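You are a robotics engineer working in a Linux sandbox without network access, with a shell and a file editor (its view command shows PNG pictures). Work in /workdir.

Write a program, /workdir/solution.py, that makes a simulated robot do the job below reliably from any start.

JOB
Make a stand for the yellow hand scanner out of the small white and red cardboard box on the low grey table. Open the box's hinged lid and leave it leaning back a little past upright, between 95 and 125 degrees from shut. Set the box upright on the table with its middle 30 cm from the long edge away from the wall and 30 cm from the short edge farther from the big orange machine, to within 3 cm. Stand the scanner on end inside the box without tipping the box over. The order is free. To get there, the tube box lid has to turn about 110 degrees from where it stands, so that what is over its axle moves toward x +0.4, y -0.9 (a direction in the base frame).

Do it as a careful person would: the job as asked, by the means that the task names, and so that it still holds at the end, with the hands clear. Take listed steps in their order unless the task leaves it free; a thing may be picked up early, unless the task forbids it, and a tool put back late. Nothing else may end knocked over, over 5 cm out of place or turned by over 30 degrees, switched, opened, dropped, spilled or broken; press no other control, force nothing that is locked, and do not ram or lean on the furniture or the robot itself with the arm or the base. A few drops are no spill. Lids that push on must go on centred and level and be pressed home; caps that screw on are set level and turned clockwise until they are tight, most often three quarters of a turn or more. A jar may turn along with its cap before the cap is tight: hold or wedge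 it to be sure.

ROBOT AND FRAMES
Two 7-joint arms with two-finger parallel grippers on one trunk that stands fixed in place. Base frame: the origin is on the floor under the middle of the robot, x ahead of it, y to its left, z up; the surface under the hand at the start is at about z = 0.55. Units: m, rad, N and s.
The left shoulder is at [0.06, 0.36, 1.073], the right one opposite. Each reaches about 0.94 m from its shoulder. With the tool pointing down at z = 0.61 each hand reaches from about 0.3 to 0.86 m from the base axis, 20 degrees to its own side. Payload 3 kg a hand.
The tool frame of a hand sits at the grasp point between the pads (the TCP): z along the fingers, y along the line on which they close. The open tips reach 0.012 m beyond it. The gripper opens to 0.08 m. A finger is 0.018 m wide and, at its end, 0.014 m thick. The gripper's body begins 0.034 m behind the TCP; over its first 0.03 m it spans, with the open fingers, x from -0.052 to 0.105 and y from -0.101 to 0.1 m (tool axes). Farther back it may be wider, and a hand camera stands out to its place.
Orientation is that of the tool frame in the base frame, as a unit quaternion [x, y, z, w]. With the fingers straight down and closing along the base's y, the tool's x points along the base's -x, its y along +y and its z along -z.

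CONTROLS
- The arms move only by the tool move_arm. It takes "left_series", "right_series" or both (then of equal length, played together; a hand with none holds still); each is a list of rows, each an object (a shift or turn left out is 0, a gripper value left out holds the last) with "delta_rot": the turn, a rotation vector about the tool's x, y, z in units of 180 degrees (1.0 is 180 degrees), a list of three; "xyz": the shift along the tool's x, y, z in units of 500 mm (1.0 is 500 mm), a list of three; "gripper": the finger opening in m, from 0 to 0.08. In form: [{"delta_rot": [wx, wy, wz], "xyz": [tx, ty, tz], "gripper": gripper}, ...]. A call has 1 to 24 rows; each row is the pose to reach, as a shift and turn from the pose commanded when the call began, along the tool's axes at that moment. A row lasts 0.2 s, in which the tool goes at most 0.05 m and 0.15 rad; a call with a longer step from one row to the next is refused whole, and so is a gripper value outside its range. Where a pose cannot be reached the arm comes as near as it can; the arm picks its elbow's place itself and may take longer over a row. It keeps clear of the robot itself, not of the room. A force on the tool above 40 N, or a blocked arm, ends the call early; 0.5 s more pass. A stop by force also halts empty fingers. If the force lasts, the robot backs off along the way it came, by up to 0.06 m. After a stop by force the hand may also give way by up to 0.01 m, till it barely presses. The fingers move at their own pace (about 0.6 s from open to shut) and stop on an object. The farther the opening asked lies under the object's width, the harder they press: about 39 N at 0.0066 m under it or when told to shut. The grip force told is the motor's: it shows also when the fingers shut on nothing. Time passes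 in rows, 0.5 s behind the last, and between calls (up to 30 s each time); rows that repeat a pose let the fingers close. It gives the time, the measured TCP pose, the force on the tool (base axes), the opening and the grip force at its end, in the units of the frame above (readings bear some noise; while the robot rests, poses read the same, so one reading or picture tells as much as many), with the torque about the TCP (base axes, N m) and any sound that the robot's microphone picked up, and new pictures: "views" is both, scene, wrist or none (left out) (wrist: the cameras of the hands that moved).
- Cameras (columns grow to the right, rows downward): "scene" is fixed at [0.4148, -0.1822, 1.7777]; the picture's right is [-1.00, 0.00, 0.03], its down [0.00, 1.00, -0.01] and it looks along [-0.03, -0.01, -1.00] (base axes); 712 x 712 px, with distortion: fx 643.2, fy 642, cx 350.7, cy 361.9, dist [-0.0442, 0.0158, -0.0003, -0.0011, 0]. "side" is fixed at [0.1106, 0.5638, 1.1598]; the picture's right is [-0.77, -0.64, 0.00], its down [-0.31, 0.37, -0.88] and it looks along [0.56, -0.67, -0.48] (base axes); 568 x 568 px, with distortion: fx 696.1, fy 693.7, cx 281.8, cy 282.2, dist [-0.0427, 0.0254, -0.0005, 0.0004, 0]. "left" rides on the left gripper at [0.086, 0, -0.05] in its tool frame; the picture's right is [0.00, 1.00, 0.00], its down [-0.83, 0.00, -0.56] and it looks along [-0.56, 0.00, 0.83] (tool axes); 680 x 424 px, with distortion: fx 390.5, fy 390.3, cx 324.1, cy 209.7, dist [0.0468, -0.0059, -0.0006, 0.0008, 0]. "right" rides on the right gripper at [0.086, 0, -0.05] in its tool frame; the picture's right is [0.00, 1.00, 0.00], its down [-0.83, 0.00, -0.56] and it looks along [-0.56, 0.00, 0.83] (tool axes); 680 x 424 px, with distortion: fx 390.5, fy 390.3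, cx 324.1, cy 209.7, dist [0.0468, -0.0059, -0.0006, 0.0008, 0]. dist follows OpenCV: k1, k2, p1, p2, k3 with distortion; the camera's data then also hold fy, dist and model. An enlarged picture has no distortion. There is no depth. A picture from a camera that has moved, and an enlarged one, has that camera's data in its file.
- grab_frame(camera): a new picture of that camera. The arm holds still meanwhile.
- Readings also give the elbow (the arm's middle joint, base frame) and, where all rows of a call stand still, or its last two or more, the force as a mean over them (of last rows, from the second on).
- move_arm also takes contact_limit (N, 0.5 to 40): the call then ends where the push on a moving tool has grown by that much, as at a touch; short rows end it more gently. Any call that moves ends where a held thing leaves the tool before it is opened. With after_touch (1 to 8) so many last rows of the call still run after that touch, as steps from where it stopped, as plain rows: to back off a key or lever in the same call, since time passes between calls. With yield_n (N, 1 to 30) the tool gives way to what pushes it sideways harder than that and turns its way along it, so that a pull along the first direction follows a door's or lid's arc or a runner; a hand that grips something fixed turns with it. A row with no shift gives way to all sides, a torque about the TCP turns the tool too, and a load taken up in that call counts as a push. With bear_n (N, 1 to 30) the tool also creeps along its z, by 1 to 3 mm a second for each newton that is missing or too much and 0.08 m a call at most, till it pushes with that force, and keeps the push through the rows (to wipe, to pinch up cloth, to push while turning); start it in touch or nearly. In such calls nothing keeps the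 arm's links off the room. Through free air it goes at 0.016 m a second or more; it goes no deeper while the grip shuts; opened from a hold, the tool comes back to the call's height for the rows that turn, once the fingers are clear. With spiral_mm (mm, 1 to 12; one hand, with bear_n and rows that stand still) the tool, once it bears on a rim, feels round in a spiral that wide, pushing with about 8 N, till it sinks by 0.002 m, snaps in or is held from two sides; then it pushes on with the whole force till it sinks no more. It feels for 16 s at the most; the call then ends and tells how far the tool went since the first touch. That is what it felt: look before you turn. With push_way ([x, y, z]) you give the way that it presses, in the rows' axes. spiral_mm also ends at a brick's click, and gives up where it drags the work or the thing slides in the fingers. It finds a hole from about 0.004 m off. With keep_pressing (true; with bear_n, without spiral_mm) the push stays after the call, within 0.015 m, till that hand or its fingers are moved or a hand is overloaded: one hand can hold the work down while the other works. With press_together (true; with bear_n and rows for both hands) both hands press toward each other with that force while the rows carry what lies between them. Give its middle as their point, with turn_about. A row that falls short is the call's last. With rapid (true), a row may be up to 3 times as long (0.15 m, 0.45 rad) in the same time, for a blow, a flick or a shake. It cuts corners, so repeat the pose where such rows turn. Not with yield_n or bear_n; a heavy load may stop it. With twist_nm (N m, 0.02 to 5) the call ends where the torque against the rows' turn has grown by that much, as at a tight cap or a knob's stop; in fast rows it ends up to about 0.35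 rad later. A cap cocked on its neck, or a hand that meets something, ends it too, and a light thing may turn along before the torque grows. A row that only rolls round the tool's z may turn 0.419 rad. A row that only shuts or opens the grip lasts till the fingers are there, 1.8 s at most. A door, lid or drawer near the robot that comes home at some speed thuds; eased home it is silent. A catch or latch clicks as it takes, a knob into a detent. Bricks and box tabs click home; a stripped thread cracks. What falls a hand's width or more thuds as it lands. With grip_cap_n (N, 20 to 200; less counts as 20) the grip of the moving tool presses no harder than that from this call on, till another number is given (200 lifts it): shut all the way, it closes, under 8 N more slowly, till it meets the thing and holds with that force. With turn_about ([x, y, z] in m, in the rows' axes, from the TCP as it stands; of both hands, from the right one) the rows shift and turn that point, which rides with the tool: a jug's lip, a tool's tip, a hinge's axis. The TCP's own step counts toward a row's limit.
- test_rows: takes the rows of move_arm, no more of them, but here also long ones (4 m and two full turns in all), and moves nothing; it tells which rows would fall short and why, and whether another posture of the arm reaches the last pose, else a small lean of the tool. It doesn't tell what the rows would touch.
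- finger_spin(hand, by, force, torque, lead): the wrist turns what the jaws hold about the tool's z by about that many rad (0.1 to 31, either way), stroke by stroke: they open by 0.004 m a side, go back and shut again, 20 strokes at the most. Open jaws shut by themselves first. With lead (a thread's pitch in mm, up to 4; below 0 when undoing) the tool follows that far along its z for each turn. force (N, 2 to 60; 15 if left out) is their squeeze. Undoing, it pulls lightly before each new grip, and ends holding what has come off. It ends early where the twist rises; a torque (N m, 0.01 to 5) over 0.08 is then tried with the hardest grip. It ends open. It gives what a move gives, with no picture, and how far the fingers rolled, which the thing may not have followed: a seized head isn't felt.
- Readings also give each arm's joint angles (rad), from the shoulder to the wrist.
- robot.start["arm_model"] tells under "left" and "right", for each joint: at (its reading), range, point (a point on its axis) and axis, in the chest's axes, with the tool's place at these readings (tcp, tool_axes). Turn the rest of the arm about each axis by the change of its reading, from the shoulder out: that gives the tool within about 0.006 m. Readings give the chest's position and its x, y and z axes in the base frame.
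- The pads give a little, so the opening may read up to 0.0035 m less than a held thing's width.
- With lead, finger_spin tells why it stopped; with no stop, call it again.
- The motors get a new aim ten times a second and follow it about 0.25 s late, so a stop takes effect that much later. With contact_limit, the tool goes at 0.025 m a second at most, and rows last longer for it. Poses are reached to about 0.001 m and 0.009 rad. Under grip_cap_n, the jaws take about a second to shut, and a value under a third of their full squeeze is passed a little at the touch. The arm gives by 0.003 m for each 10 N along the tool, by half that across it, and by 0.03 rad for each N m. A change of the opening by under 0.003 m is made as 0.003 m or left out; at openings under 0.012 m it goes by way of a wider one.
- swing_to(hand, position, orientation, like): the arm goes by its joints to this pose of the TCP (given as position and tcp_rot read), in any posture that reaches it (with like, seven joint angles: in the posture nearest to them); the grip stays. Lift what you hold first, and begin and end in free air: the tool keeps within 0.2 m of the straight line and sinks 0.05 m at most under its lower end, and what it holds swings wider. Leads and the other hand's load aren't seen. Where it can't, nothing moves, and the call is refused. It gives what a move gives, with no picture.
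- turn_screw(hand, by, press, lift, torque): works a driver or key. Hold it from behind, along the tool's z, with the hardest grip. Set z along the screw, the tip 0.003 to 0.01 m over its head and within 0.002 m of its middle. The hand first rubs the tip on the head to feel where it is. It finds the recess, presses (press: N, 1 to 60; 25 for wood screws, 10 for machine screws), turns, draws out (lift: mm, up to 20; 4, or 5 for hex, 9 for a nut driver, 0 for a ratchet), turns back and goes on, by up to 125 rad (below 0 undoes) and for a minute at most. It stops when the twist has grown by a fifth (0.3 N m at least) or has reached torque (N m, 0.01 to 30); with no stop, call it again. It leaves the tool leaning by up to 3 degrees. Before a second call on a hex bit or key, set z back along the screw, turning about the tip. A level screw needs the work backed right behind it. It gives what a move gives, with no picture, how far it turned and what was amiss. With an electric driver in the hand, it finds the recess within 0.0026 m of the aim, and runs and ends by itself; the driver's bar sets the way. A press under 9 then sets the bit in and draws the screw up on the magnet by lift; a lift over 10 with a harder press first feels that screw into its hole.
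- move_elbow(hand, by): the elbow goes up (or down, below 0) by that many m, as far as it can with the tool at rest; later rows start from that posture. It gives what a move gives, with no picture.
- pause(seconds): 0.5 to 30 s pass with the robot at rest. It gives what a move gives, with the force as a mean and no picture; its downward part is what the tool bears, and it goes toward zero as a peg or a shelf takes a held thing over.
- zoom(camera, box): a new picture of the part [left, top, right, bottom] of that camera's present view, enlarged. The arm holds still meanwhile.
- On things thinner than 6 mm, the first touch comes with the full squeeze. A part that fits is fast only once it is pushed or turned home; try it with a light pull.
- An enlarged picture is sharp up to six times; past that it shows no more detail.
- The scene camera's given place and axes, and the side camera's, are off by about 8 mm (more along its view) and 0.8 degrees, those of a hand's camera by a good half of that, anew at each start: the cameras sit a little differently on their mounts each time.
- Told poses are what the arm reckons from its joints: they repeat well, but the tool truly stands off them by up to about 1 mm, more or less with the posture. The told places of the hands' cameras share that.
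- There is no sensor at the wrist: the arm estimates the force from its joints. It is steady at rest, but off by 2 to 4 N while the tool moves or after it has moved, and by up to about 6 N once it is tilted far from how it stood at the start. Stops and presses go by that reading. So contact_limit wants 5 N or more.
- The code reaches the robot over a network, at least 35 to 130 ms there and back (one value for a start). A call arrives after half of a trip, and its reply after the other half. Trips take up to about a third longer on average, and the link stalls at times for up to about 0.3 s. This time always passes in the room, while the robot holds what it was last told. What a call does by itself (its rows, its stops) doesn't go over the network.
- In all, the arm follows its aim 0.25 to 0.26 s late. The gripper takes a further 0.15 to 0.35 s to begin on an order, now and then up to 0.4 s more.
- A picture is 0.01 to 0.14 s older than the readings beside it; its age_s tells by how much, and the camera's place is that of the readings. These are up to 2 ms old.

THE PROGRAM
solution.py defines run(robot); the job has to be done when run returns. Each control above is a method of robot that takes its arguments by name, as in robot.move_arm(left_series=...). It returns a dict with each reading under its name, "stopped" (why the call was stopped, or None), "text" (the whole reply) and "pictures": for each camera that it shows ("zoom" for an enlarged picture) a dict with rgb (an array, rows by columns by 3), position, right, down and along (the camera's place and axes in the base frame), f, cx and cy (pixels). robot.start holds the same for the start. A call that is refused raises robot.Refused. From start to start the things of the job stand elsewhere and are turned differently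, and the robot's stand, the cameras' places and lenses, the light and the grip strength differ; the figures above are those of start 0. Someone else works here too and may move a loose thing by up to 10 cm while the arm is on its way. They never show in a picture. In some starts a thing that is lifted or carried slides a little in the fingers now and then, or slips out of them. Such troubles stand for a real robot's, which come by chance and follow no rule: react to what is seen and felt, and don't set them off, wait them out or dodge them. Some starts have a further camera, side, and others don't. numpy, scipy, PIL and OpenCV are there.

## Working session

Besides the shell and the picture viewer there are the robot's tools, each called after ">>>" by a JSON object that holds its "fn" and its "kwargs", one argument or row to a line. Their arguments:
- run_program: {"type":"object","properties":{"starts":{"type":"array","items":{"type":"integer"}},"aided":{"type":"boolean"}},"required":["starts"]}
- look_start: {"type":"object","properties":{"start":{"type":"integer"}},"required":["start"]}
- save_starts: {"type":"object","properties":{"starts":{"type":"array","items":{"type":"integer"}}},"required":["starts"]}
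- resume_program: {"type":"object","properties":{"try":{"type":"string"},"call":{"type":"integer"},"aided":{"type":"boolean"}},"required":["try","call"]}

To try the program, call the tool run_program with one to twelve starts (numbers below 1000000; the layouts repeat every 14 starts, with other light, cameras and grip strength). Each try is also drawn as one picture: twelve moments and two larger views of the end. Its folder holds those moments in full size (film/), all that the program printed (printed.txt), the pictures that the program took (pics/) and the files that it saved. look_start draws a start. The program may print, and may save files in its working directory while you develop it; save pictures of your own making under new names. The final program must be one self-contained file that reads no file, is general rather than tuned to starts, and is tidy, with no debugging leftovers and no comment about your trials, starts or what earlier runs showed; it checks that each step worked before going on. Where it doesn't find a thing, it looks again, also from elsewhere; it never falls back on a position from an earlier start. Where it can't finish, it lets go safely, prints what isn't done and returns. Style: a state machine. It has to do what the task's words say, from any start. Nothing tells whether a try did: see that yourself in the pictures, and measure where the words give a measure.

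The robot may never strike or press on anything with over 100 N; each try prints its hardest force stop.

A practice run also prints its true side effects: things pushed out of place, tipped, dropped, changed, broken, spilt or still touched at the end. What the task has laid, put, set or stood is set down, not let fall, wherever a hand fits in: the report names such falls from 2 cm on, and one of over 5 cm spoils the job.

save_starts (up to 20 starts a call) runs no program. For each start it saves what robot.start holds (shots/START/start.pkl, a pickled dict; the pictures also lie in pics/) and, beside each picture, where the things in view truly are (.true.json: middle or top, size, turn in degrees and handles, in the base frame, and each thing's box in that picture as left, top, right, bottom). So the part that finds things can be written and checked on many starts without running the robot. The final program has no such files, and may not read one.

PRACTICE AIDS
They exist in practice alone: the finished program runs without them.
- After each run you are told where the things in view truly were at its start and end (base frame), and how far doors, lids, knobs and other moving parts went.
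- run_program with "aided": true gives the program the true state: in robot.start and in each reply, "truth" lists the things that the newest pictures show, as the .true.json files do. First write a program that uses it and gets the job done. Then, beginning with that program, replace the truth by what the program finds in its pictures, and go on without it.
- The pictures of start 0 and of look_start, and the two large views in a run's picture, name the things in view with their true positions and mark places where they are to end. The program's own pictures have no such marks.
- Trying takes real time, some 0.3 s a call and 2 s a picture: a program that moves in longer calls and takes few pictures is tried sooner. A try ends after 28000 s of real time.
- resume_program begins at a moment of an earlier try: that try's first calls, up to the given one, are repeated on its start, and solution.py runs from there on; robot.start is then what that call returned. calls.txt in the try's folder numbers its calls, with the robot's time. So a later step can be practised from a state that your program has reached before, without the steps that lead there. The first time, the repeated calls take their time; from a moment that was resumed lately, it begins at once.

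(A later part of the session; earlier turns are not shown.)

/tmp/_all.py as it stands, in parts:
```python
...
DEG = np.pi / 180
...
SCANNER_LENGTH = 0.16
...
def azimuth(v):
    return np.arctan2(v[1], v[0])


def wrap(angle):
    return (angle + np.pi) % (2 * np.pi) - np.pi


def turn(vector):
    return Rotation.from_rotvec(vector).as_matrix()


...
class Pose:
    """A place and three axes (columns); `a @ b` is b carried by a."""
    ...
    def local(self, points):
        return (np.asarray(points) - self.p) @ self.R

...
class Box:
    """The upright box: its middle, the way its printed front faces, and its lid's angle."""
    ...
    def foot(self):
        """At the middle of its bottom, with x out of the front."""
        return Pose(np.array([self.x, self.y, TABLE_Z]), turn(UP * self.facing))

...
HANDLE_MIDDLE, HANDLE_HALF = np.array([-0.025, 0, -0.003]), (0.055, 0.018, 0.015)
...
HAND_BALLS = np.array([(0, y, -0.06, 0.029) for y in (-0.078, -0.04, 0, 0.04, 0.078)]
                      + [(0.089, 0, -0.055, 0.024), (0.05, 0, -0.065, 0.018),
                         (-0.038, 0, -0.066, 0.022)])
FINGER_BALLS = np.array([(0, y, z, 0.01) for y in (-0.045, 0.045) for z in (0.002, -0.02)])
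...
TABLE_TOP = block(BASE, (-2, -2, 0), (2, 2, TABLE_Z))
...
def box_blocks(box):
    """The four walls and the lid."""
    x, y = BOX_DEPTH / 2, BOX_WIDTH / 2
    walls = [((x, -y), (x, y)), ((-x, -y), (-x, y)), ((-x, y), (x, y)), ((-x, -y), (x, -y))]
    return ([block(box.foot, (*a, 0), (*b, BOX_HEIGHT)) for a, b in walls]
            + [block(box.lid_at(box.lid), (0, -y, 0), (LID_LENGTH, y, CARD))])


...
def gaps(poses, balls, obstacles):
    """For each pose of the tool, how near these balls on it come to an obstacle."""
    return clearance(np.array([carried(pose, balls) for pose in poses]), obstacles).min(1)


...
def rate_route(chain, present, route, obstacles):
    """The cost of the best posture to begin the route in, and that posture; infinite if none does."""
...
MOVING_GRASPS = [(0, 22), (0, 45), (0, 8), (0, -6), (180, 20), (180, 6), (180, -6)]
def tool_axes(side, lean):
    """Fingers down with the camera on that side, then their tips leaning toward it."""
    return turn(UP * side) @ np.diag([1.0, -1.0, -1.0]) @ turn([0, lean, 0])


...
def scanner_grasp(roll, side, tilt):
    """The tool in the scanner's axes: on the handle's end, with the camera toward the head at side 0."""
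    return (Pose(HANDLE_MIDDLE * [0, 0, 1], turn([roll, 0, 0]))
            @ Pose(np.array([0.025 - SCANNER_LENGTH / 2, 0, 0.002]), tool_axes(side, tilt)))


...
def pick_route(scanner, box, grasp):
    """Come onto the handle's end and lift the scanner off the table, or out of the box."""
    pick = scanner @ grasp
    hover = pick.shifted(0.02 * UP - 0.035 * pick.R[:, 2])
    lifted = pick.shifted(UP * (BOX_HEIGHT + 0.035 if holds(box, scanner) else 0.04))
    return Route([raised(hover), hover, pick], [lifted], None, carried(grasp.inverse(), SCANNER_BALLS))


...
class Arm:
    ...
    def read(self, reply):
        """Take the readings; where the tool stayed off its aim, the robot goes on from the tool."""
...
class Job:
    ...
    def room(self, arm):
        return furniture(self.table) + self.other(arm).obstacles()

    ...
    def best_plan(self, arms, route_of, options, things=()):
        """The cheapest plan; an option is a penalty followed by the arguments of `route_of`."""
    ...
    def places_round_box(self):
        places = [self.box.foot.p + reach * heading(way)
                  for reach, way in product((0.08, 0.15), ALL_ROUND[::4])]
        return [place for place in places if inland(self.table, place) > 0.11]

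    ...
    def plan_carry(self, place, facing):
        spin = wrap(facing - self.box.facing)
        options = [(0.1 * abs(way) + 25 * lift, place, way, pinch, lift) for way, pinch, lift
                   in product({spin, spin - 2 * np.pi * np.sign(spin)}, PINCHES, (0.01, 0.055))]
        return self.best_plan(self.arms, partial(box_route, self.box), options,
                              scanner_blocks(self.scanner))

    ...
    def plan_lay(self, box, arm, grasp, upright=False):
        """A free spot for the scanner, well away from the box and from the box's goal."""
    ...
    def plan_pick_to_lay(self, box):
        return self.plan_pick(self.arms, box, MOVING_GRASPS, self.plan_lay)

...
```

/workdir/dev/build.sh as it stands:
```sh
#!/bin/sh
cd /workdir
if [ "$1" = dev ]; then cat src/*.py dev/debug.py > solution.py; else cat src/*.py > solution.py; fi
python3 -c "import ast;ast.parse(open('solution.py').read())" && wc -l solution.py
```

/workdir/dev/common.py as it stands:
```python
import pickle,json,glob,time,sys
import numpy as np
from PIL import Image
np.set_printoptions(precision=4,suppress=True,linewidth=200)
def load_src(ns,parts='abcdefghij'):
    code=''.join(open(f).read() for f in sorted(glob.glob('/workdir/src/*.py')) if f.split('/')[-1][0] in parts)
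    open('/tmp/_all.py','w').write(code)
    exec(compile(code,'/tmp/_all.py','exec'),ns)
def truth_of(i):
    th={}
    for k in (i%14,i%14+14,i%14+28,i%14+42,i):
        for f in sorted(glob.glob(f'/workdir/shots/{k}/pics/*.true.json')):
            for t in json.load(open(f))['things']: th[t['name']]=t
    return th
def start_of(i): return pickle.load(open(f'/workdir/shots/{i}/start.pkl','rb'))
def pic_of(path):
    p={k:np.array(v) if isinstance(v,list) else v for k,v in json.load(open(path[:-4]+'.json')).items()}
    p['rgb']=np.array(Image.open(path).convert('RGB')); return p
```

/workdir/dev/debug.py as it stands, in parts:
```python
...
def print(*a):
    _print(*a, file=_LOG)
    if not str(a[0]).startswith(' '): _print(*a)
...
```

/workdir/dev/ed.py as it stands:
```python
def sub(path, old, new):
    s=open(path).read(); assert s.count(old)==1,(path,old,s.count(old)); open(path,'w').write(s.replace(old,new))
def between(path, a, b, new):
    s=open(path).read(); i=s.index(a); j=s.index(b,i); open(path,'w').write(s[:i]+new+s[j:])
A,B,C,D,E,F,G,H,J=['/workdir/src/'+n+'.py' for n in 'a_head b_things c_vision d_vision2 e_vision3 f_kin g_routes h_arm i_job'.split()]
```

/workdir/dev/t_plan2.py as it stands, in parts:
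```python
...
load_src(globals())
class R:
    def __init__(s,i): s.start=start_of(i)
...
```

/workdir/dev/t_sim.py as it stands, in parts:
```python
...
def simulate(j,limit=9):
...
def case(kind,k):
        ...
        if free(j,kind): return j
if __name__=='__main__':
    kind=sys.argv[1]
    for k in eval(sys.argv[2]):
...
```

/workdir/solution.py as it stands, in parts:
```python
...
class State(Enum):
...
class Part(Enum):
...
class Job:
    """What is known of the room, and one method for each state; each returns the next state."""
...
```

```bash
cd /workdir && sed -i 's/^class R:/class R:\n    Refused=KeyError/' dev/t_plan2.py; (OMP_NUM_THREADS=1 timeout 560 python3 dev/t_sim.py rand "range(0,200,2)" > /tmp/r1.txt 2>&1 & OMP_NUM_THREADS=1 timeout 560 python3 dev/t_sim.py rand "range(1,200,2)" > /tmp/r2.txt 2>&1; wait); wc -l /tmp/r1.txt /tmp/r2.txt; grep -hE "STUCK|LOOP|Error" /tmp/r1.txt /tmp/r2.txt; echo; grep -hE "LAY|DRAG" /tmp/r1.txt /tmp/r2.txt | head -50
```

```text
   59 /tmp/r1.txt
   56 /tmp/r2.txt
  115 total
4 sc [ 0.08 -0.42] 77 z1 box [ 0.25 -0.44] -69 tx0.25 OPEN-r1.8t22 STUCK:BOX 1s
8 sc [ 0.09 -0.43] 13 z1 box [ 0.2  -0.26] 32 tx0.30 OPEN-l0.5t40 STUCK:BOX 1s
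26 sc [ 0.27 -0.46] -123 z1 box [ 0.08 -0.2 ] 86 tx0.35 OPEN-r0.6t30 STUCK:BOX 4s
34 sc [ 0.14 -0.42] 30 z1 box [ 0.35 -0.18] -26 tx0.30 DRAG-l0.9 OPEN-r0.5t40 STUCK:BOX 6s
54 sc [ 0.05 -0.41] 97 z1 box [ 0.28 -0.18] -3 tx0.35 OPEN-l4.1t22 STUCK:BOX 1s
86 sc [ 0.33 -0.34] -169 z1 box [ 0.16 -0.46] -115 tx0.35 DRAG-r1.3 OPEN-r0.6t30 MOVE-r0.3 LAY-l5.6rev LAY-l3.2rev LAY-l3.2rev LAY-l3.2rev LAY-l3.2rev LAY-l3.2rev LOOP 17s
102 sc [ 0.07 -0.43] 41 z1 box [ 0.21 -0.13] -107 tx0.25 OPEN-l0.5t40 STUCK:BOX 1s
108 sc [ 0.23 -0.3 ] -103 z1 box [ 0.15 -0.16] 118 tx0.30 OPEN-r0.4t40 STUCK:BOX 1s
33 sc [ 0.28 -0.33] 40 z1 box [ 0.11 -0.26] 141 tx0.35 OPEN-r0.5t40 STUCK:BOX 2s
59 sc [ 0.25 -0.44] 10 z1 box [ 0.41 -0.13] 94 tx0.30 OPEN-l0.5t40 STUCK:BOX 1s

0 sc [ 0.18 -0.4 ] 176 z1 box [ 0.28 -0.23] 5 tx0.30 OPEN-r1.0t22 LAY-r1.4 MOVE-r1.3 STAND-r0.7 12s
2 sc [ 0.09 -0.16] 25 z1 box [ 0.1  -0.44] 39 tx0.35 DRAG-r1.1 OPEN-r0.3t30 MOVE-r1.5 STAND-r0.9 14s
12 sc [ 0.34 -0.31] 90 z1 box [ 0.22 -0.2 ] -25 tx0.35 OPEN-r1.0t22 MOVE-r0.4 LAY-r1.8rev MOVE-r1.4 STAND-r0.9 21s
14 sc [ 0.28 -0.37] 144 z1 box [ 0.08 -0.37] -24 tx0.30 OPEN-r0.4t40 LAY-r0.7 MOVE-r1.6 STAND-r0.9 14s
24 sc [ 0.37 -0.41] -131 z1 box [ 0.4  -0.22] 119 tx0.30 OPEN-r0.9t22 MOVE-r0.8 LAY-r0.8 MOVE-r2.0 STAND-r0.8 15s
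28 sc [ 0.25 -0.23] 89 z1 box [ 0.34 -0.43] 14 tx0.30 OPEN-r1.9t22 LAY-r1.1 MOVE-r1.4 STAND-r0.8 12s
30 sc [ 0.35 -0.25] -32 z1 box [ 0.2  -0.43] 146 tx0.35 OPEN-r0.6t40 LAY-l1.2 MOVE-r1.2 STAND-l1.0 12s
32 sc [ 0.19 -0.31] 19 z1 box [ 0.41 -0.14] -63 tx0.25 OPEN-r1.2t22 LAY-r1.0rev MOVE-r1.1 STAND-r0.7 20s
34 sc [ 0.14 -0.42] 30 z1 box [ 0.35 -0.18] -26 tx0.30 DRAG-l0.9 OPEN-r0.5t40 STUCK:BOX 6s
42 sc [ 0.08 -0.19] -144 z1 box [ 0.42 -0.08] 11 tx0.30 DRAG-l1.4 OPEN-l0.7t22 MOVE-l1.2 STAND-l0.6 12s
44 sc [ 0.35 -0.14] 7 z1 box [ 0.17 -0.44] 23 tx0.35 OPEN-r0.5t40 LAY-l1.1 MOVE-l1.3 STAND-l0.4 11s
46 sc [ 0.37 -0.34] 64 z1 box [ 0.31 -0.1 ] 31 tx0.25 OPEN-l0.7t30 MOVE-l0.3 LAY-r2.5 MOVE-r2.5 STAND-r1.6 9s
50 sc [ 0.25 -0.41] -73 z1 box [ 0.16 -0.16] -47 tx0.30 OPEN-r0.5t40 LAY-l2.5 MOVE-l1.2 STAND-l0.5 7s
58 sc [ 0.23 -0.27] 22 z1 box [ 0.35 -0.09] -99 tx0.35 OPEN-l0.8t22 LAY-l0.7 MOVE-l1.3 STAND-l0.6 13s
62 sc [ 0.3  -0.26] -109 z1 box [ 0.34 -0.47] 20 tx0.30 OPEN-r1.5t22 LAY-l1.0 MOVE-r1.1 STAND-l0.9 11s
64 sc [ 0.24 -0.39] 115 z1 box [ 0.39 -0.33] 29 tx0.30 DRAG-r1.6 OPEN-l1.2t22 LAY-r1.5 MOVE-r1.5 STAND-l1.0 21s
66 sc [ 0.21 -0.43] -70 z1 box [ 0.16 -0.12] -90 tx0.30 OPEN-l0.5t40 LAY-l2.5 MOVE-l1.7 STAND-l0.8 8s
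72 sc [ 0.34 -0.33] 56 z1 box [ 0.25 -0.13] -84 tx0.35 OPEN-l0.8t30 MOVE-l0.3 LAY-l5.0rev MOVE-l1.5 STAND-l0.8 9s
74 sc [ 0.29 -0.4 ] -80 z1 box [ 0.22 -0.21] -12 tx0.25 OPEN-r0.5t40 LAY-r2.8 MOVE-r2.9 STAND-l2.4 4s
78 sc [ 0.37 -0.37] -146 z1 box [ 0.1  -0.42] 35 tx0.30 OPEN-r0.4t40 LAY-r0.8 MOVE-r1.8 STAND-l1.0 14s
80 sc [ 0.32 -0.21] -166 z1 box [ 0.37 -0.41] -46 tx0.30 DRAG-r1.6 OPEN-r0.9t22 LAY-r1.2 MOVE-r1.3 STAND-r0.8 19s
86 sc [ 0.33 -0.34] -169 z1 box [ 0.16 -0.46] -115 tx0.35 DRAG-r1.3 OPEN-r0.6t30 MOVE-r0.3 LAY-l5.6rev LAY-l3.2rev LAY-l3.2rev LAY-l3.2rev LAY-l3.2rev LAY-l3.2rev LOOP 17s
92 sc [ 0.17 -0.18] 73 z1 box [ 0.17 -0.46] 130 tx0.30 DRAG-r1.0 OPEN-r0.3t40 LAY-r0.8 MOVE-r1.5 STAND-l1.0 15s
96 sc [ 0.36 -0.32] 62 z1 box [ 0.18 -0.12] 168 tx0.35 OPEN-r0.6t40 MOVE-r0.5 LAY-l6.3 MOVE-l2.6 STAND-l2.1 7s
100 sc [ 0.35 -0.34] -124 z1 box [ 0.17 -0.46] 2 tx0.35 DRAG-r1.1 OPEN-r0.5t22 LAY-r2.4 MOVE-r1.4 STAND-l1.0 13s
114 sc [ 0.15 -0.24] 25 z1 box [ 0.11 -0.43] -133 tx0.35 DRAG-r1.0 OPEN-l0.6t30 MOVE-r1.5 STAND-l1.1 14s
116 sc [ 0.27 -0.43] -120 z1 box [ 0.12 -0.35] -113 tx0.25 OPEN-l2.1t22 LAY-r1.7 MOVE-r2.1 STAND-l1.1 14s
1 sc [ 0.12 -0.24] 38 z1 box [ 0.39 -0.3 ] -25 tx0.30 DRAG-r1.2 OPEN-r0.4t22 MOVE-r1.8 STAND-r1.3 11s
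11 sc [ 0.33 -0.16] 75 z1 box [ 0.14 -0.41] 23 tx0.30 OPEN-r0.4t40 LAY-r1.1 MOVE-r1.4 STAND-l1.0 12s
15 sc [ 0.4  -0.31] -62 z1 box [ 0.16 -0.44] -39 tx0.30 OPEN-r1.1t22 LAY-r1.5 MOVE-r1.5 STAND-l0.9 13s
21 sc [ 0.25 -0.21] 69 z1 box [ 0.09 -0.2 ] -156 tx0.30 OPEN-l1.0t22 MOVE-l0.4 LAY-l1.0 MOVE-l1.1 STAND-l0.5 8s
23 sc [ 0.16 -0.38] -166 z1 box [ 0.32 -0.14] -55 tx0.30 OPEN-r0.8t22 LAY-r0.9 MOVE-r1.3 STAND-r0.8 13s
27 sc [ 0.09 -0.39] 29 z1 box [ 0.34 -0.27] 149 tx0.25 OPEN-r0.6t40 LAY-r2.1rev MOVE-r1.3 STAND-r0.7 13s
29 sc [ 0.26 -0.13] 103 z1 box [ 0.09 -0.38] 158 tx0.30 OPEN-l1.0t22 LAY-l0.5 MOVE-l1.1 STAND-l0.3 11s
31 sc [ 0.29 -0.18] -70 z1 box [ 0.37 -0.33] -25 tx0.30 DRAG-r1.1 OPEN-r0.3t30 LAY-l1.2 MOVE-r1.1 STAND-l0.9 21s
37 sc [ 0.06 -0.41] 104 z1 box [ 0.26 -0.27] -30 tx0.30 OPEN-r0.5t40 LAY-l3.0 MOVE-l1.2 STAND-l0.4 10s
39 sc [ 0.19 -0.3 ] 144 z1 box [ 0.39 -0.24] 163 tx0.30 OPEN-r0.7t40 LAY-r0.8 MOVE-r1.6 STAND-l1.0 13s
43 sc [ 0.34 -0.19] -47 z1 box [ 0.08 -0.25] -53 tx0.30 OPEN-r0.5t40 LAY-l1.2 MOVE-l1.2 STAND-l0.5 12s
45 sc [ 0.11 -0.35] -156 z1 box [ 0.27 -0.44] -37 tx0.30 DRAG-r1.0 OPEN-r0.3t40 MOVE-r2.8 STAND-r2.3 3s
47 sc [ 0.24 -0.4 ] 10 z1 box [ 0.1  -0.14] 22 tx0.35 OPEN-l0.5t40 LAY-l2.1 MOVE-l1.5 STAND-l0.5 12s
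51 sc [ 0.39 -0.2 ] 10 z1 box [ 0.27 -0.42] 26 tx0.30 OPEN-r0.6t30 LAY-r0.9 MOVE-r1.4 STAND-l1.0 11s
53 sc [ 0.15 -0.29] 116 z1 box [ 0.35 -0.49] -142 tx0.30 DRAG-r1.4 OPEN-r0.5t40 LAY-r0.7 MOVE-r1.6 STAND-r1.3 18s
55 sc [ 0.34 -0.41] -138 z1 box [ 0.18 -0.32] 76 tx0.25 OPEN-r0.5t40 LAY-r0.6 MOVE-r1.3 STAND-r0.7 13s
57 sc [ 0.31 -0.08] 14 z1 box [ 0.37 -0.47] 78 tx0.30 DRAG-r1.2 OPEN-r0.6t22 MOVE-r1.7 STAND-l1.3 11s
61 sc [ 0.34 -0.34] -75 z1 box [ 0.14 -0.18] -71 tx0.35 OPEN-r0.6t40 LAY-l3.9 MOVE-l1.9 STAND-l1.0 7s
65 sc [ 0.33 -0.2 ] 20 z1 box [ 0.23 -0.38] -171 tx0.30 OPEN-l0.7t40 MOVE-r0.7 LAY-r0.8 MOVE-r1.6 STAND-l1.0 16s
71 sc [ 0.17 -0.05] 114 z1 box [ 0.17 -0.45] 43 tx0.30 DRAG-r0.9 OPEN-r0.5t22 MOVE-r1.5 STAND-l1.1 10s
73 sc [ 0.17 -0.36] 166 z1 box [ 0.36 -0.24] 95 tx0.30 OPEN-l0.6t40 LAY-r1.5 MOVE-r1.4 STAND-l0.9 14s
75 sc [ 0.15 -0.14] -172 z1 box [ 0.35 -0.35] 33 tx0.35 DRAG-r1.2 OPEN-r0.5t22 MOVE-r1.7 STAND-l1.3 9s
81 sc [ 0.26 -0.35] 97 z1 box [ 0.28 -0.17] 15 tx0.30 OPEN-l0.8t22 MOVE-l0.3 LAY-l3.2rev MOVE-l2.6 STAND-l2.0 8s
```

```bash
cd /workdir && cat > dev/t_stuck.py <<'EOF'
import sys; sys.path.insert(0,'dev')
exec(open('dev/t_sim.py').read().split("if __name__=='__main__':\n    kind")[0])
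for k in eval(sys.argv[2]):
    j=case(sys.argv[1],k); seq=simulate(j,5); print(k,j.table.local(j.scanner.p).round(2),round(azimuth(j.scanner.R[:,0])/DEG),j.table.local(j.box.foot.p).round(2),round(wrap(j.box.facing)/DEG),seq)
    far=Box(5,5,0,0)
    for bname,box in (('box',j.box),('nobox',far)):
        out=[]
        for side,tilt in MOVING_GRASPS:
            s=''
            for arm in j.arms:
                roll=[r for r in np.arange(4)*np.pi/2 if (j.scanner@scanner_grasp(r,0,0)).R[2,2]<-0.5][0]
                g=scanner_grasp(roll,side*DEG,tilt*DEG); r=pick_route(j.scanner,box,g)
                obs=[*j.room(arm),*box_blocks(box)]
                tight=min(gaps(r.approach,HAND_BALLS,[TABLE_TOP,*obs]).min(),gaps(r.approach,FINGER_BALLS,obs).min())
                c=rate_route(arm.chain,arm.joints,r,obs)[0]
                s+='T' if tight<0.004 else 'K' if c==np.inf else ('o' if j.plan_lay(j.box,arm,g) else 'L')
            out.append(f'{side}/{tilt}:{s}')
        print('   ',bname,*out)
    print('    aside',[(bool(j.plan_pick_to_lay(replace(j.box,x=p[0],y=p[1]))),bool(j.plan_carry(p,j.box.facing))) for p in sorted(j.places_round_box(), key=lambda p: -np.linalg.norm(p - j.scanner.p))[:6]])
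EOF
(OMP_NUM_THREADS=1 python3 dev/t_stuck.py rand "[4,8,26,34,54,86]" > /tmp/s1.txt 2>&1 & OMP_NUM_THREADS=1 python3 dev/t_stuck.py rand "[102,108,33,59]" > /tmp/s2.txt 2>&1;  OMP_NUM_THREADS=1 python3 dev/t_stuck.py drop "[85,107,152,159]" >> /tmp/s2.txt 2>&1; wait); cat /tmp/s1.txt /tmp/s2.txt
```

```text
4 [ 0.08 -0.42  0.02] 77 [ 0.24 -0.42  0.  ] -69 ['OPEN-r1.8t22', 'STUCK:BOX']
    box 0/22:TT 0/45:TT 0/8:TT 0/-6:TT 180/20:TT 180/6:TT 180/-6:TT
    nobox 0/22:TT 0/45:TT 0/8:TT 0/-6:TT 180/20:TT 180/6:TT 180/-6:TT
    aside [(False, True), (False, True), (False, True), (False, True), (False, False), (False, True)]
8 [ 0.09 -0.43  0.02] 13 [ 0.18 -0.27  0.  ] 32 ['OPEN-l0.5t40', 'STUCK:BOX']
    box 0/22:TT 0/45:KK 0/8:TT 0/-6:TT 180/20:TT 180/6:TT 180/-6:TT
    nobox 0/22:TT 0/45:KK 0/8:TT 0/-6:TT 180/20:TT 180/6:TT 180/-6:TT
    aside [(False, True), (False, True), (False, True), (False, True), (False, True), (False, True)]
26 [ 0.27 -0.46  0.02] -123 [ 0.07 -0.22  0.  ] 86 ['OPEN-r0.6t30', 'STUCK:BOX']
    box 0/22:KL 0/45:KK 0/8:KL 0/-6:KL 180/20:KL 180/6:KL 180/-6:KL
    nobox 0/22:KL 0/45:KK 0/8:KL 0/-6:KL 180/20:KL 180/6:KL 180/-6:KL
    aside [(False, True), (False, True), (False, True), (False, True), (False, True), (False, True)]
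34 [ 0.14 -0.42  0.02] 30 [ 0.19 -0.22  0.  ] -26 ['DRAG-l0.9', 'OPEN-r0.5t40', 'STUCK:BOX']
    box 0/22:TT 0/45:TT 0/8:TT 0/-6:TT 180/20:TT 180/6:TT 180/-6:TT
    nobox 0/22:TT 0/45:TT 0/8:TT 0/-6:TT 180/20:TT 180/6:TT 180/-6:TT
    aside [(False, True), (False, True), (False, True), (False, True), (False, True), (False, True)]
54 [ 0.05 -0.41  0.02] 97 [ 0.26 -0.18  0.  ] -3 ['OPEN-l4.1t22', 'STUCK:BOX']
    box 0/22:TT 0/45:TT 0/8:TT 0/-6:TT 180/20:TT 180/6:TT 180/-6:TT
    nobox 0/22:TT 0/45:TT 0/8:TT 0/-6:TT 180/20:TT 180/6:TT 180/-6:TT
    aside [(False, True), (False, True), (False, True), (False, True), (False, True), (False, True)]
86 [ 0.38 -0.08  0.02] -170 [ 0.15 -0.23  0.  ] -115 ['DRAG-r1.3', 'OPEN-r0.6t30', 'MOVE-r0.3', 'LAY-l5.6rev', 'LAY-l3.2rev', 'LOOP']
    box 0/22:KK 0/45:KK 0/8:KK 0/-6:oK 180/20:oK 180/6:oK 180/-6:KK
    nobox 0/22:KK 0/45:KK 0/8:KK 0/-6:oK 180/20:oK 180/6:oK 180/-6:KK
    aside [(True, True), (True, True), (True, True), (True, True), (True, True), (True, True)]
102 [ 0.07 -0.43  0.02] 41 [ 0.22 -0.11  0.  ] -107 ['OPEN-l0.5t40', 'STUCK:BOX']
    box 0/22:TT 0/45:TT 0/8:TT 0/-6:TT 180/20:TT 180/6:TT 180/-6:TT
    nobox 0/22:TT 0/45:TT 0/8:TT 0/-6:TT 180/20:TT 180/6:TT 180/-6:TT
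    aside [(False, True), (False, True), (False, True), (False, True), (False, True), (False, True)]
108 [ 0.23 -0.3   0.02] -103 [ 0.16 -0.18  0.  ] 118 ['OPEN-r0.4t40', 'STUCK:BOX']
    box 0/22:TT 0/45:TT 0/8:TT 0/-6:TT 180/20:TT 180/6:TT 180/-6:TT
    nobox 0/22:oo 0/45:oL 0/8:oL 0/-6:oo 180/20:oL 180/6:oo 180/-6:oL
    aside [(False, True), (False, False), (False, True), (False, False), (False, False), (False, False)]
33 [ 0.28 -0.33  0.02] 40 [ 0.13 -0.27  0.  ] 141 ['OPEN-r0.5t40', 'STUCK:BOX']
    box 0/22:TT 0/45:TT 0/8:TT 0/-6:TT 180/20:TT 180/6:TT 180/-6:TT
    nobox 0/22:Ko 0/45:KL 0/8:Ko 0/-6:Ko 180/20:KL 180/6:Ko 180/-6:Ko
    aside [(False, True), (False, True), (False, True), (False, False), (False, True), (False, False)]
59 [ 0.25 -0.44  0.02] 10 [ 0.41 -0.15  0.  ] 94 ['OPEN-l0.5t40', 'STUCK:BOX']
    box 0/22:TT 0/45:TT 0/8:TT 0/-6:TT 180/20:TT 180/6:TT 180/-6:TT
    nobox 0/22:TT 0/45:TT 0/8:TT 0/-6:TT 180/20:TT 180/6:TT 180/-6:TT
    aside [(False, True), (False, True), (False, True), (False, True), (False, True), (False, True)]
85 [ 0.45 -0.27  0.02] -109 [ 0.3 -0.3  0. ] 63 ['STUCK:SCANNER']
    box 0/22:KK 0/45:TT 0/8:KK 0/-6:KK 180/20:KK 180/6:KK 180/-6:KK
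    nobox 0/22:KK 0/45:TT 0/8:KK 0/-6:KK 180/20:KK 180/6:KK 180/-6:KK
    aside [(False, True), (False, True), (False, True), (False, True), (False, True), (False, True)]
107 [ 0.24 -0.44  0.02] 23 [ 0.3 -0.3  0. ] -114 ['STUCK:SCANNER']
    box 0/22:TT 0/45:TT 0/8:TT 0/-6:TT 180/20:TT 180/6:TT 180/-6:TT
    nobox 0/22:TT 0/45:TT 0/8:TT 0/-6:TT 180/20:TT 180/6:TT 180/-6:TT
    aside [(False, True), (False, True), (False, True), (False, True), (False, True), (False, True)]
152 [ 0.42 -0.21  0.03] -141 [ 0.3 -0.3  0. ] 65 ['STUCK:SCANNER']
    box 0/22:KK 0/45:TT 0/8:KK 0/-6:KK 180/20:KK 180/6:KK 180/-6:KK
    nobox 0/22:KK 0/45:TT 0/8:KK 0/-6:KK 180/20:KK 180/6:KK 180/-6:KK
    aside [(False, True), (False, True), (False, True), (False, True), (False, True), (False, True)]
159 [ 0.39 -0.13  0.02] 127 [ 0.3 -0.3  0. ] 82 ['STUCK:SCANNER']
    box 0/22:TT 0/45:TT 0/8:TT 0/-6:KK 180/20:KK 180/6:KK 180/-6:TT
    nobox 0/22:KK 0/45:KK 0/8:KK 0/-6:KK 180/20:KK 180/6:KK 180/-6:KK
    aside [(False, True), (False, True), (False, True), (False, True), (False, True), (False, True)]
```

```bash
cd /workdir && cp -r src /tmp/src_before_along && cat > /tmp/e4.py <<'EOF'
import sys; sys.path.insert(0,'dev')
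from ed import *
between(G,"# The camera's side and the hand's tilt","\n\ndef tool_axes",'''# Grasps that can stand the scanner, and such that only move it: the camera's side, the hand's
# tilt, and how far from the handle's end the pads lie. None of them reaches the button.
STANDING_GRASPS = [(0, tilt, 0.025) for tilt in (32, 45, 22, 15, 8)]
MOVING_GRASPS = [(side, tilt, along) for along in (0.025, 0.056)
                 for side, tilt in ((0, 22), (0, 45), (0, 8), (0, -6), (180, 20), (180, 6), (180, -6))]
''')
between(G,"def scanner_grasp","\n\ndef camera_over_handle",'''def scanner_grasp(roll, side, tilt, along):
    """The tool in the scanner's axes: on the handle, with the camera toward the head at side 0."""
    return (Pose(HANDLE_MIDDLE * [0, 0, 1], turn([roll, 0, 0]))
            @ Pose(np.array([along - SCANNER_LENGTH / 2, 0, 0.002]), tool_axes(side, tilt)))
''')
between(J,"        rolls = [roll","            if pick < best","""        rolls = [roll for roll in np.arange(4) * np.pi / 2
                 if (self.scanner @ scanner_grasp(roll, 0, 0, 0)).R[2, 2] < 0.5]
        for (side, tilt, along), arm, roll in product(grasps, arms, rolls):
            grasp = scanner_grasp(roll, side * DEG, tilt * DEG, along)
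            penalty = 0.01 * abs(tilt - 35) + 0.003 * side + 50 * (along - 0.025)
            pick = self.best_plan([arm], partial(pick_route, self.scanner, box),
                                  [(penalty, grasp)], box_blocks(box))
""")
EOF
python3 /tmp/e4.py
(OMP_NUM_THREADS=1 python3 dev/t_sim.py rand "[4,8,26,34,54,86]" > /tmp/s1.txt 2>&1 & OMP_NUM_THREADS=1 python3 dev/t_sim.py rand "[102,108,33,59]" > /tmp/s2.txt 2>&1;  OMP_NUM_THREADS=1 python3 dev/t_sim.py drop "[85,107,121,152,159]" >> /tmp/s2.txt 2>&1; wait); cat /tmp/s1.txt /tmp/s2.txt
```

```text
4 sc [ 0.08 -0.42] 77 z1 box [ 0.25 -0.44] -69 tx0.25 OPEN-r1.8t22 LAY-l4.9 MOVE-r2.5 STAND-l2.2 5s
8 sc [ 0.09 -0.43] 13 z1 box [ 0.2  -0.26] 32 tx0.30 OPEN-l0.5t40 STUCK:BOX 2s
26 sc [ 0.27 -0.46] -123 z1 box [ 0.08 -0.2 ] 86 tx0.35 OPEN-r0.6t30 LAY-r6.0 MOVE-r1.5 STAND-l1.0 9s
34 sc [ 0.14 -0.42] 30 z1 box [ 0.35 -0.18] -26 tx0.30 DRAG-l0.9 OPEN-r0.5t40 LAY-l3.5 MOVE-l2.2 STAND-l1.6 10s
54 sc [ 0.05 -0.41] 97 z1 box [ 0.28 -0.18] -3 tx0.35 OPEN-l4.1t22 MOVE-l0.9 LAY-l2.3 MOVE-l1.9 STAND-l0.3 12s
86 sc [ 0.33 -0.34] -169 z1 box [ 0.16 -0.46] -115 tx0.35 DRAG-r1.3 OPEN-r0.6t30 LAY-r4.2rev MOVE-r1.7 STAND-l1.0 19s
102 sc [ 0.07 -0.43] 41 z1 box [ 0.21 -0.13] -107 tx0.25 OPEN-l0.5t40 MOVE-l0.4 LAY-l4.0rev MOVE-l1.4 STAND-l0.5 15s
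108 sc [ 0.23 -0.3 ] -103 z1 box [ 0.15 -0.16] 118 tx0.30 OPEN-r0.4t40 STUCK:BOX 2s
33 sc [ 0.28 -0.33] 40 z1 box [ 0.11 -0.26] 141 tx0.35 OPEN-r0.5t40 STUCK:BOX 5s
59 sc [ 0.25 -0.44] 10 z1 box [ 0.41 -0.13] 94 tx0.30 OPEN-l0.5t40 LAY-r3.2 MOVE-l1.8 STAND-l0.4 12s
85 sc [ 0.45 -0.27] -109 z-1 box [ 0.3 -0.3] 63 tx0.30 LAY-l5.6 STAND-l0.3 2s
107 sc [ 0.24 -0.44] 23 z-1 box [ 0.3 -0.3] -114 tx0.30 LAY-r3.2 STAND-r1.0 5s
121 sc [ 0.25 -0.44] 21 z-1 box [ 0.3 -0.3] -114 tx0.30 LAY-r3.1 STAND-r1.0 4s
152 sc [ 0.42 -0.21] -141 z0 box [ 0.3 -0.3] 65 tx0.35 LAY-l5.9rev STAND-l0.3 2s
159 sc [ 0.39 -0.13] 127 z1 box [ 0.3 -0.3] 82 tx0.35 LAY-l4.8rev STAND-l0.4 3s
```

```bash
cd /workdir && cat > dev/force_lay.py <<'EOF'


# ======== forced lay with the inner grasps ========
_L = dict(done=False)
_side = np.random.default_rng().choice([0, 180])
_all = list(MOVING_GRASPS)
_wo = Job.ways_on
def _ways(self, part):
    if part is not Part.LID and not _L['done']:
        MOVING_GRASPS[:] = [g for g in _all if g[0] == _side and g[2] > 0.03]
        p = self.plan_pick_to_lay(self.box); MOVING_GRASPS[:] = _all
        print('FORCED', _side, bool(p))
        yield State.LAY_SCANNER_ASIDE, p
    yield from _wo(self, part)
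Job.ways_on = _ways
_sd = Job.set_down
def _set(self, *a):
    _L['done'] = True
    return _sd(self, *a)
Job.set_down = _set
EOF
dev/build.sh dev && cat dev/force_lay.py >> solution.py
```

```text
1717 solution.py
```

>>> {"fn": "run_program", "kwargs": {
  "starts": [42,43,44,45,46],
  "aided": true
}}

```text
start 42: the program ran to its end; ended at 291 s after 174 calls; force stops 0; side effects: none; picture: runs/016_start42/film.png
truly, at the start (base frame, m): tube box lid middle [0.446, -0.139, 0.646], turned to -0.0 degrees (shut 0.0, open 150.0); tube box middle [0.447, -0.14, 0.597], turned -156.0 degrees; low table top [0.6, -0.28, 0.55], turned 180.0 degrees; hand scanner middle [0.526, 0.036, 0.568], turned -79.0 degrees; banded blank bundle middle [0.781, -0.54, 1.03], turned -88.0 degrees; banded blank bundle middle [0.789, -0.538, 0.966], turned -87.0 degrees; banded blank bundle middle [0.788, -0.563, 0.902], turned -94.0 degrees; banded blank bundle middle [0.784, -0.533, 1.094], turned -87.0 degrees; banded blank bundle middle [0.788, -0.558, 0.838], turned -92.0 degrees; banded blank bundle middle [0.78, -0.567, 0.774], turned -90.0 degrees; scanner button middle [0.527, 0.031, 0.582], slid to -0.0 (shut 0.0, open 0.003); banded blank bundle middle [0.79, -0.558, 0.71], turned -90.0 degrees; banded blank bundle middle [0.42, -0.505, 0.587], turned -102.0 degrees; banded blank bundle middle [0.779, -0.561, 0.646], turned -93.0 degrees
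truly, at the end (base frame, m): tube box lid middle [0.578, -0.228, 0.696], turned to 112.1 degrees (shut 0.0, open 150.0); tube box middle [0.597, -0.155, 0.597], turned 166.0 degrees; low table top [0.6, -0.28, 0.55], turned 180.0 degrees; hand scanner middle [0.6, -0.143, 0.632], turned 77.0 degrees; tubebox top [0.597, -0.155, 0.553], turned 166.0 degrees; banded blank bundle middle [0.781, -0.54, 1.03], turned -88.0 degrees; banded blank bundle middle [0.789, -0.538, 0.966], turned -87.0 degrees; banded blank bundle middle [0.784, -0.533, 1.094], turned -87.0 degrees; banded blank bundle middle [0.788, -0.563, 0.902], turned -94.0 degrees; banded blank bundle middle [0.42, -0.505, 0.587], turned -102.0 degrees; banded blank bundle middle [0.788, -0.558, 0.838], turned -92.0 degrees; banded blank bundle middle [0.78, -0.567, 0.774], turned -90.0 degrees
truly, parts that move: tube box lid turns from 0 (shut) to 150 (open) degrees: -0 at the start, -0 to 112.1 on the way, 112.1 at the end; scanner button slides from 0 (shut) to 3 (open) mm: -0 at the start, -0 to -0 on the way, -0 at the end
FORCED 180 True
FORCED 180 True
Done: the scanner stands in the open box, and the box is at its place.

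start 43: the program ran to its end; ended at 265 s after 157 calls; force stops 0; side effects: none; picture: runs/016_start43/film.png
truly, at the start (base frame, m): tube box lid middle [0.492, 0.085, 0.646], turned to -0.0 degrees (shut 0.0, open 150.0); tube box middle [0.492, 0.087, 0.597], turned -10.0 degrees; low table top [0.6, -0.18, 0.55], turned 180.0 degrees; hand scanner middle [0.669, 0.171, 0.568], turned 74.0 degrees; scanner button middle [0.67, 0.176, 0.582], slid to -0.0 (shut 0.0, open 0.003); banded blank bundle middle [0.789, -0.438, 0.966], turned -87.0 degrees; banded blank bundle middle [0.781, -0.44, 1.03], turned -88.0 degrees; banded blank bundle middle [0.784, -0.433, 1.094], turned -87.0 degrees; banded blank bundle middle [0.788, -0.463, 0.902], turned -94.0 degrees; banded blank bundle middle [0.788, -0.458, 0.838], turned -92.0 degrees; banded blank bundle middle [0.78, -0.467, 0.774], turned -90.0 degrees; banded blank bundle middle [0.42, -0.405, 0.587], turned -102.0 degrees
truly, at the end (base frame, m): tube box lid middle [0.569, -0.12, 0.696], turned to 110.9 degrees (shut 0.0, open 150.0); tube box middle [0.603, -0.053, 0.597], turned 153.0 degrees; low table top [0.6, -0.18, 0.55], turned 180.0 degrees; hand scanner middle [0.609, -0.043, 0.632], turned 63.0 degrees; tubebox top [0.603, -0.053, 0.553], turned 153.0 degrees; banded blank bundle middle [0.781, -0.44, 1.03], turned -88.0 degrees; tube filler air valve middle [0.28, -0.865, 0.934], turned to 90.0 degrees (shut 0.0, open 90.0); banded blank bundle middle [0.789, -0.438, 0.966], turned -87.0 degrees; banded blank bundle middle [0.784, -0.433, 1.094], turned -87.0 degrees; banded blank bundle middle [0.788, -0.463, 0.902], turned -94.0 degrees; banded blank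 bundle middle [0.4, -0.825, 0.745], turned -176.0 degrees; banded blank bundle middle [0.788, -0.458, 0.838], turned -92.0 degrees; banded blank bundle middle [0.42, -0.405, 0.587], turned -102.0 degrees; banded blank bundle middle [0.78, -0.467, 0.774], turned -90.0 degrees
truly, parts that move: tube box lid turns from 0 (shut) to 150 (open) degrees: -0 at the start, -0 to 110.9 on the way, 110.9 at the end; scanner button slides from 0 (shut) to 3 (open) mm: -0 at the start, -0 to -0 on the way, -0 at the end; tube filler air valve turns from 0 (shut) to 90 (open) degrees: 90 at the start, 90 to 90 on the way, 90 at the end
Setback in OPEN_LID: the box has been moved
FORCED 0 True
Done: the scanner stands in the open box, and the box is at its place.

start 44: the program ran to its end; ended at 254 s after 158 calls; force stops 0; side effects: none; picture: runs/016_start44/film.png
truly, at the start (base frame, m): tube box lid middle [0.505, -0.034, 0.646], turned to -0.0 degrees (shut 0.0, open 150.0); tube box middle [0.504, -0.033, 0.597], turned 55.0 degrees; low table top [0.65, -0.18, 0.55], turned -180.0 degrees; hand scanner middle [0.61, 0.177, 0.568], turned -9.0 degrees; scanner button middle [0.615, 0.176, 0.582], slid to -0.0 (shut 0.0, open 0.003); banded blank bundle middle [0.47, -0.405, 0.587], turned -102.0 degrees; banded blank bundle middle [0.839, -0.437, 0.966], turned -87.0 degrees; banded blank bundle middle [0.838, -0.457, 0.838], turned -92.0 degrees; banded blank bundle middle [0.839, -0.463, 0.902], turned -94.0 degrees; banded blank bundle middle [0.831, -0.439, 1.03], turned -88.0 degrees
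truly, at the end (base frame, m): tube box lid middle [0.647, -0.128, 0.696], turned to 111.0 degrees (shut 0.0, open 150.0); tube box middle [0.654, -0.053, 0.597], turned 175.0 degrees; low table top [0.65, -0.18, 0.55], turned -180.0 degrees; hand scanner middle [0.655, -0.034, 0.632], turned 85.0 degrees; tubebox top [0.654, -0.053, 0.553], turned 175.0 degrees; tube filler air valve middle [0.33, -0.865, 0.934], turned to 90.0 degrees (shut 0.0, open 90.0); banded blank bundle middle [0.45, -0.825, 0.745], turned -176.0 degrees; banded blank bundle middle [0.47, -0.405, 0.587], turned -102.0 degrees; banded blank bundle middle [0.831, -0.439, 1.03], turned -88.0 degrees; banded blank bundle middle [0.839, -0.437, 0.966], turned -87.0 degrees
truly, parts that move: tube box lid turns from 0 (shut) to 150 (open) degrees: -0 at the start, -0 to 111 on the way, 111 at the end; scanner button slides from 0 (shut) to 3 (open) mm: -0 at the start, -0 to -0 on the way, -0 at the end; tube filler air valve turns from 0 (shut) to 90 (open) degrees: 90 at the start, 90 to 90 on the way, 90 at the end
FORCED 0 True
FORCED 0 True
Done: the scanner stands in the open box, and the box is at its place.

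start 45: the program ran to its end; ended at 327 s after 192 calls; force stops 0; side effects: none; picture: runs/016_start45/film.png
truly, at the start (base frame, m): tube box lid middle [0.592, 0.063, 0.646], turned to -0.0 degrees (shut 0.0, open 150.0); tube box middle [0.593, 0.062, 0.597], turned -119.0 degrees; low table top [0.6, -0.23, 0.55], turned -180.0 degrees; hand scanner middle [0.348, -0.114, 0.568], turned 112.0 degrees; banded blank bundle middle [0.789, -0.487, 0.966], turned -87.0 degrees; banded blank bundle middle [0.789, -0.513, 0.902], turned -94.0 degrees; banded blank bundle middle [0.788, -0.507, 0.838], turned -92.0 degrees; banded blank bundle middle [0.781, -0.489, 1.03], turned -88.0 degrees; banded blank bundle middle [0.78, -0.517, 0.774], turned -90.0 degrees; banded blank bundle middle [0.785, -0.483, 1.094], turned -87.0 degrees; banded blank bundle middle [0.79, -0.508, 0.71], turned -90.0 degrees; banded blank bundle middle [0.779, -0.51, 0.646], turned -93.0 degrees; banded blank bundle middle [0.42, -0.455, 0.587], turned -102.0 degrees; banded blank bundle middle [0.784, -0.523, 0.582], turned -88.0 degrees
truly, at the end (base frame, m): tube box lid middle [0.562, -0.166, 0.697], turned to 110.5 degrees (shut 0.0, open 150.0); tube box middle [0.6, -0.102, 0.597], turned 150.0 degrees; low table top [0.6, -0.23, 0.55], turned -180.0 degrees; hand scanner middle [0.598, -0.101, 0.632], turned 60.0 degrees; tubebox top [0.6, -0.102, 0.553], turned 150.0 degrees; banded blank bundle middle [0.781, -0.489, 1.03], turned -88.0 degrees; banded blank bundle middle [0.789, -0.487, 0.966], turned -87.0 degrees; banded blank bundle middle [0.785, -0.483, 1.094], turned -87.0 degrees; banded blank bundle middle [0.789, -0.513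, 0.902], turned -94.0 degrees; banded blank bundle middle [0.42, -0.455, 0.587], turned -102.0 degrees; banded blank bundle middle [0.788, -0.507, 0.838], turned -92.0 degrees; tube filler air valve middle [0.28, -0.915, 0.934], turned to 90.0 degrees (shut 0.0, open 90.0); banded blank bundle middle [0.78, -0.517, 0.774], turned -90.0 degrees
truly, parts that move: tube box lid turns from 0 (shut) to 150 (open) degrees: -0 at the start, -0 to 110.5 on the way, 110.5 at the end; tube filler air valve turns from 0 (shut) to 90 (open) degrees: 90 at the start, 90 to 90 on the way, 90 at the end; scanner button slides from 0 (shut) to 3 (open) mm: -0 at the start, -0 to -0 on the way, -0 at the end
FORCED 180 True
Setback in PICK_SCANNER: the scanner has been moved
FORCED 180 True
Setback in LAY_SCANNER_ASIDE: the scanner did not come up
FORCED 180 True
Setback in PICK_SCANNER: the scanner did not come up
FORCED 180 True
Done: the scanner stands in the open box, and the box is at its place.

start 46: the program ran to its end; ended at 235 s after 133 calls; force stops 0; side effects: none; picture: runs/016_start46/film.png
truly, at the start (base frame, m): tube box lid middle [0.641, -0.252, 0.646], turned to -0.0 degrees (shut 0.0, open 150.0); tube box middle [0.642, -0.253, 0.597], turned -130.0 degrees; low table top [0.55, -0.28, 0.55], turned -180.0 degrees; hand scanner middle [0.378, 0.068, 0.568], turned 47.0 degrees; banded blank bundle middle [0.739, -0.537, 0.966], turned -87.0 degrees; banded blank bundle middle [0.731, -0.539, 1.03], turned -88.0 degrees; banded blank bundle middle [0.739, -0.563, 0.902], turned -94.0 degrees; banded blank bundle middle [0.738, -0.557, 0.838], turned -92.0 degrees; banded blank bundle middle [0.735, -0.533, 1.094],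 turned -87.0 degrees; banded blank bundle middle [0.73, -0.567, 0.774], turned -90.0 degrees; banded blank bundle middle [0.37, -0.505, 0.587], turned -102.0 degrees; banded blank bundle middle [0.74, -0.558, 0.71], turned -90.0 degrees; banded blank bundle middle [0.729, -0.56, 0.646], turned -93.0 degrees; scanner button middle [0.381, 0.072, 0.582], slid to -0.0 (shut 0.0, open 0.003)
truly, at the end (base frame, m): tube box lid middle [0.585, -0.087, 0.697], turned to 109.0 degrees (shut 0.0, open 150.0); tube box middle [0.552, -0.152, 0.597], turned -27.0 degrees; low table top [0.55, -0.28, 0.55], turned -180.0 degrees; hand scanner middle [0.546, -0.163, 0.632], turned -116.0 degrees; tubebox top [0.552, -0.152, 0.553], turned -27.0 degrees; banded blank bundle middle [0.731, -0.539, 1.03], turned -88.0 degrees; banded blank bundle middle [0.739, -0.537, 0.966], turned -87.0 degrees; banded blank bundle middle [0.735, -0.533, 1.094], turned -87.0 degrees; banded blank bundle middle [0.739, -0.563, 0.902], turned -94.0 degrees; banded blank bundle middle [0.738, -0.557, 0.838], turned -92.0 degrees; banded blank bundle middle [0.73, -0.567, 0.774], turned -90.0 degrees; banded blank bundle middle [0.37, -0.505, 0.587], turned -102.0 degrees
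truly, parts that move: tube box lid turns from 0 (shut) to 150 (open) degrees: -0 at the start, -0 to 109 on the way, 109 at the end; scanner button slides from 0 (shut) to 3 (open) mm: -0 at the start, -0 to -0 on the way, -0 at the end
FORCED 0 True
Done: the scanner stands in the open box, and the box is at its place.
```

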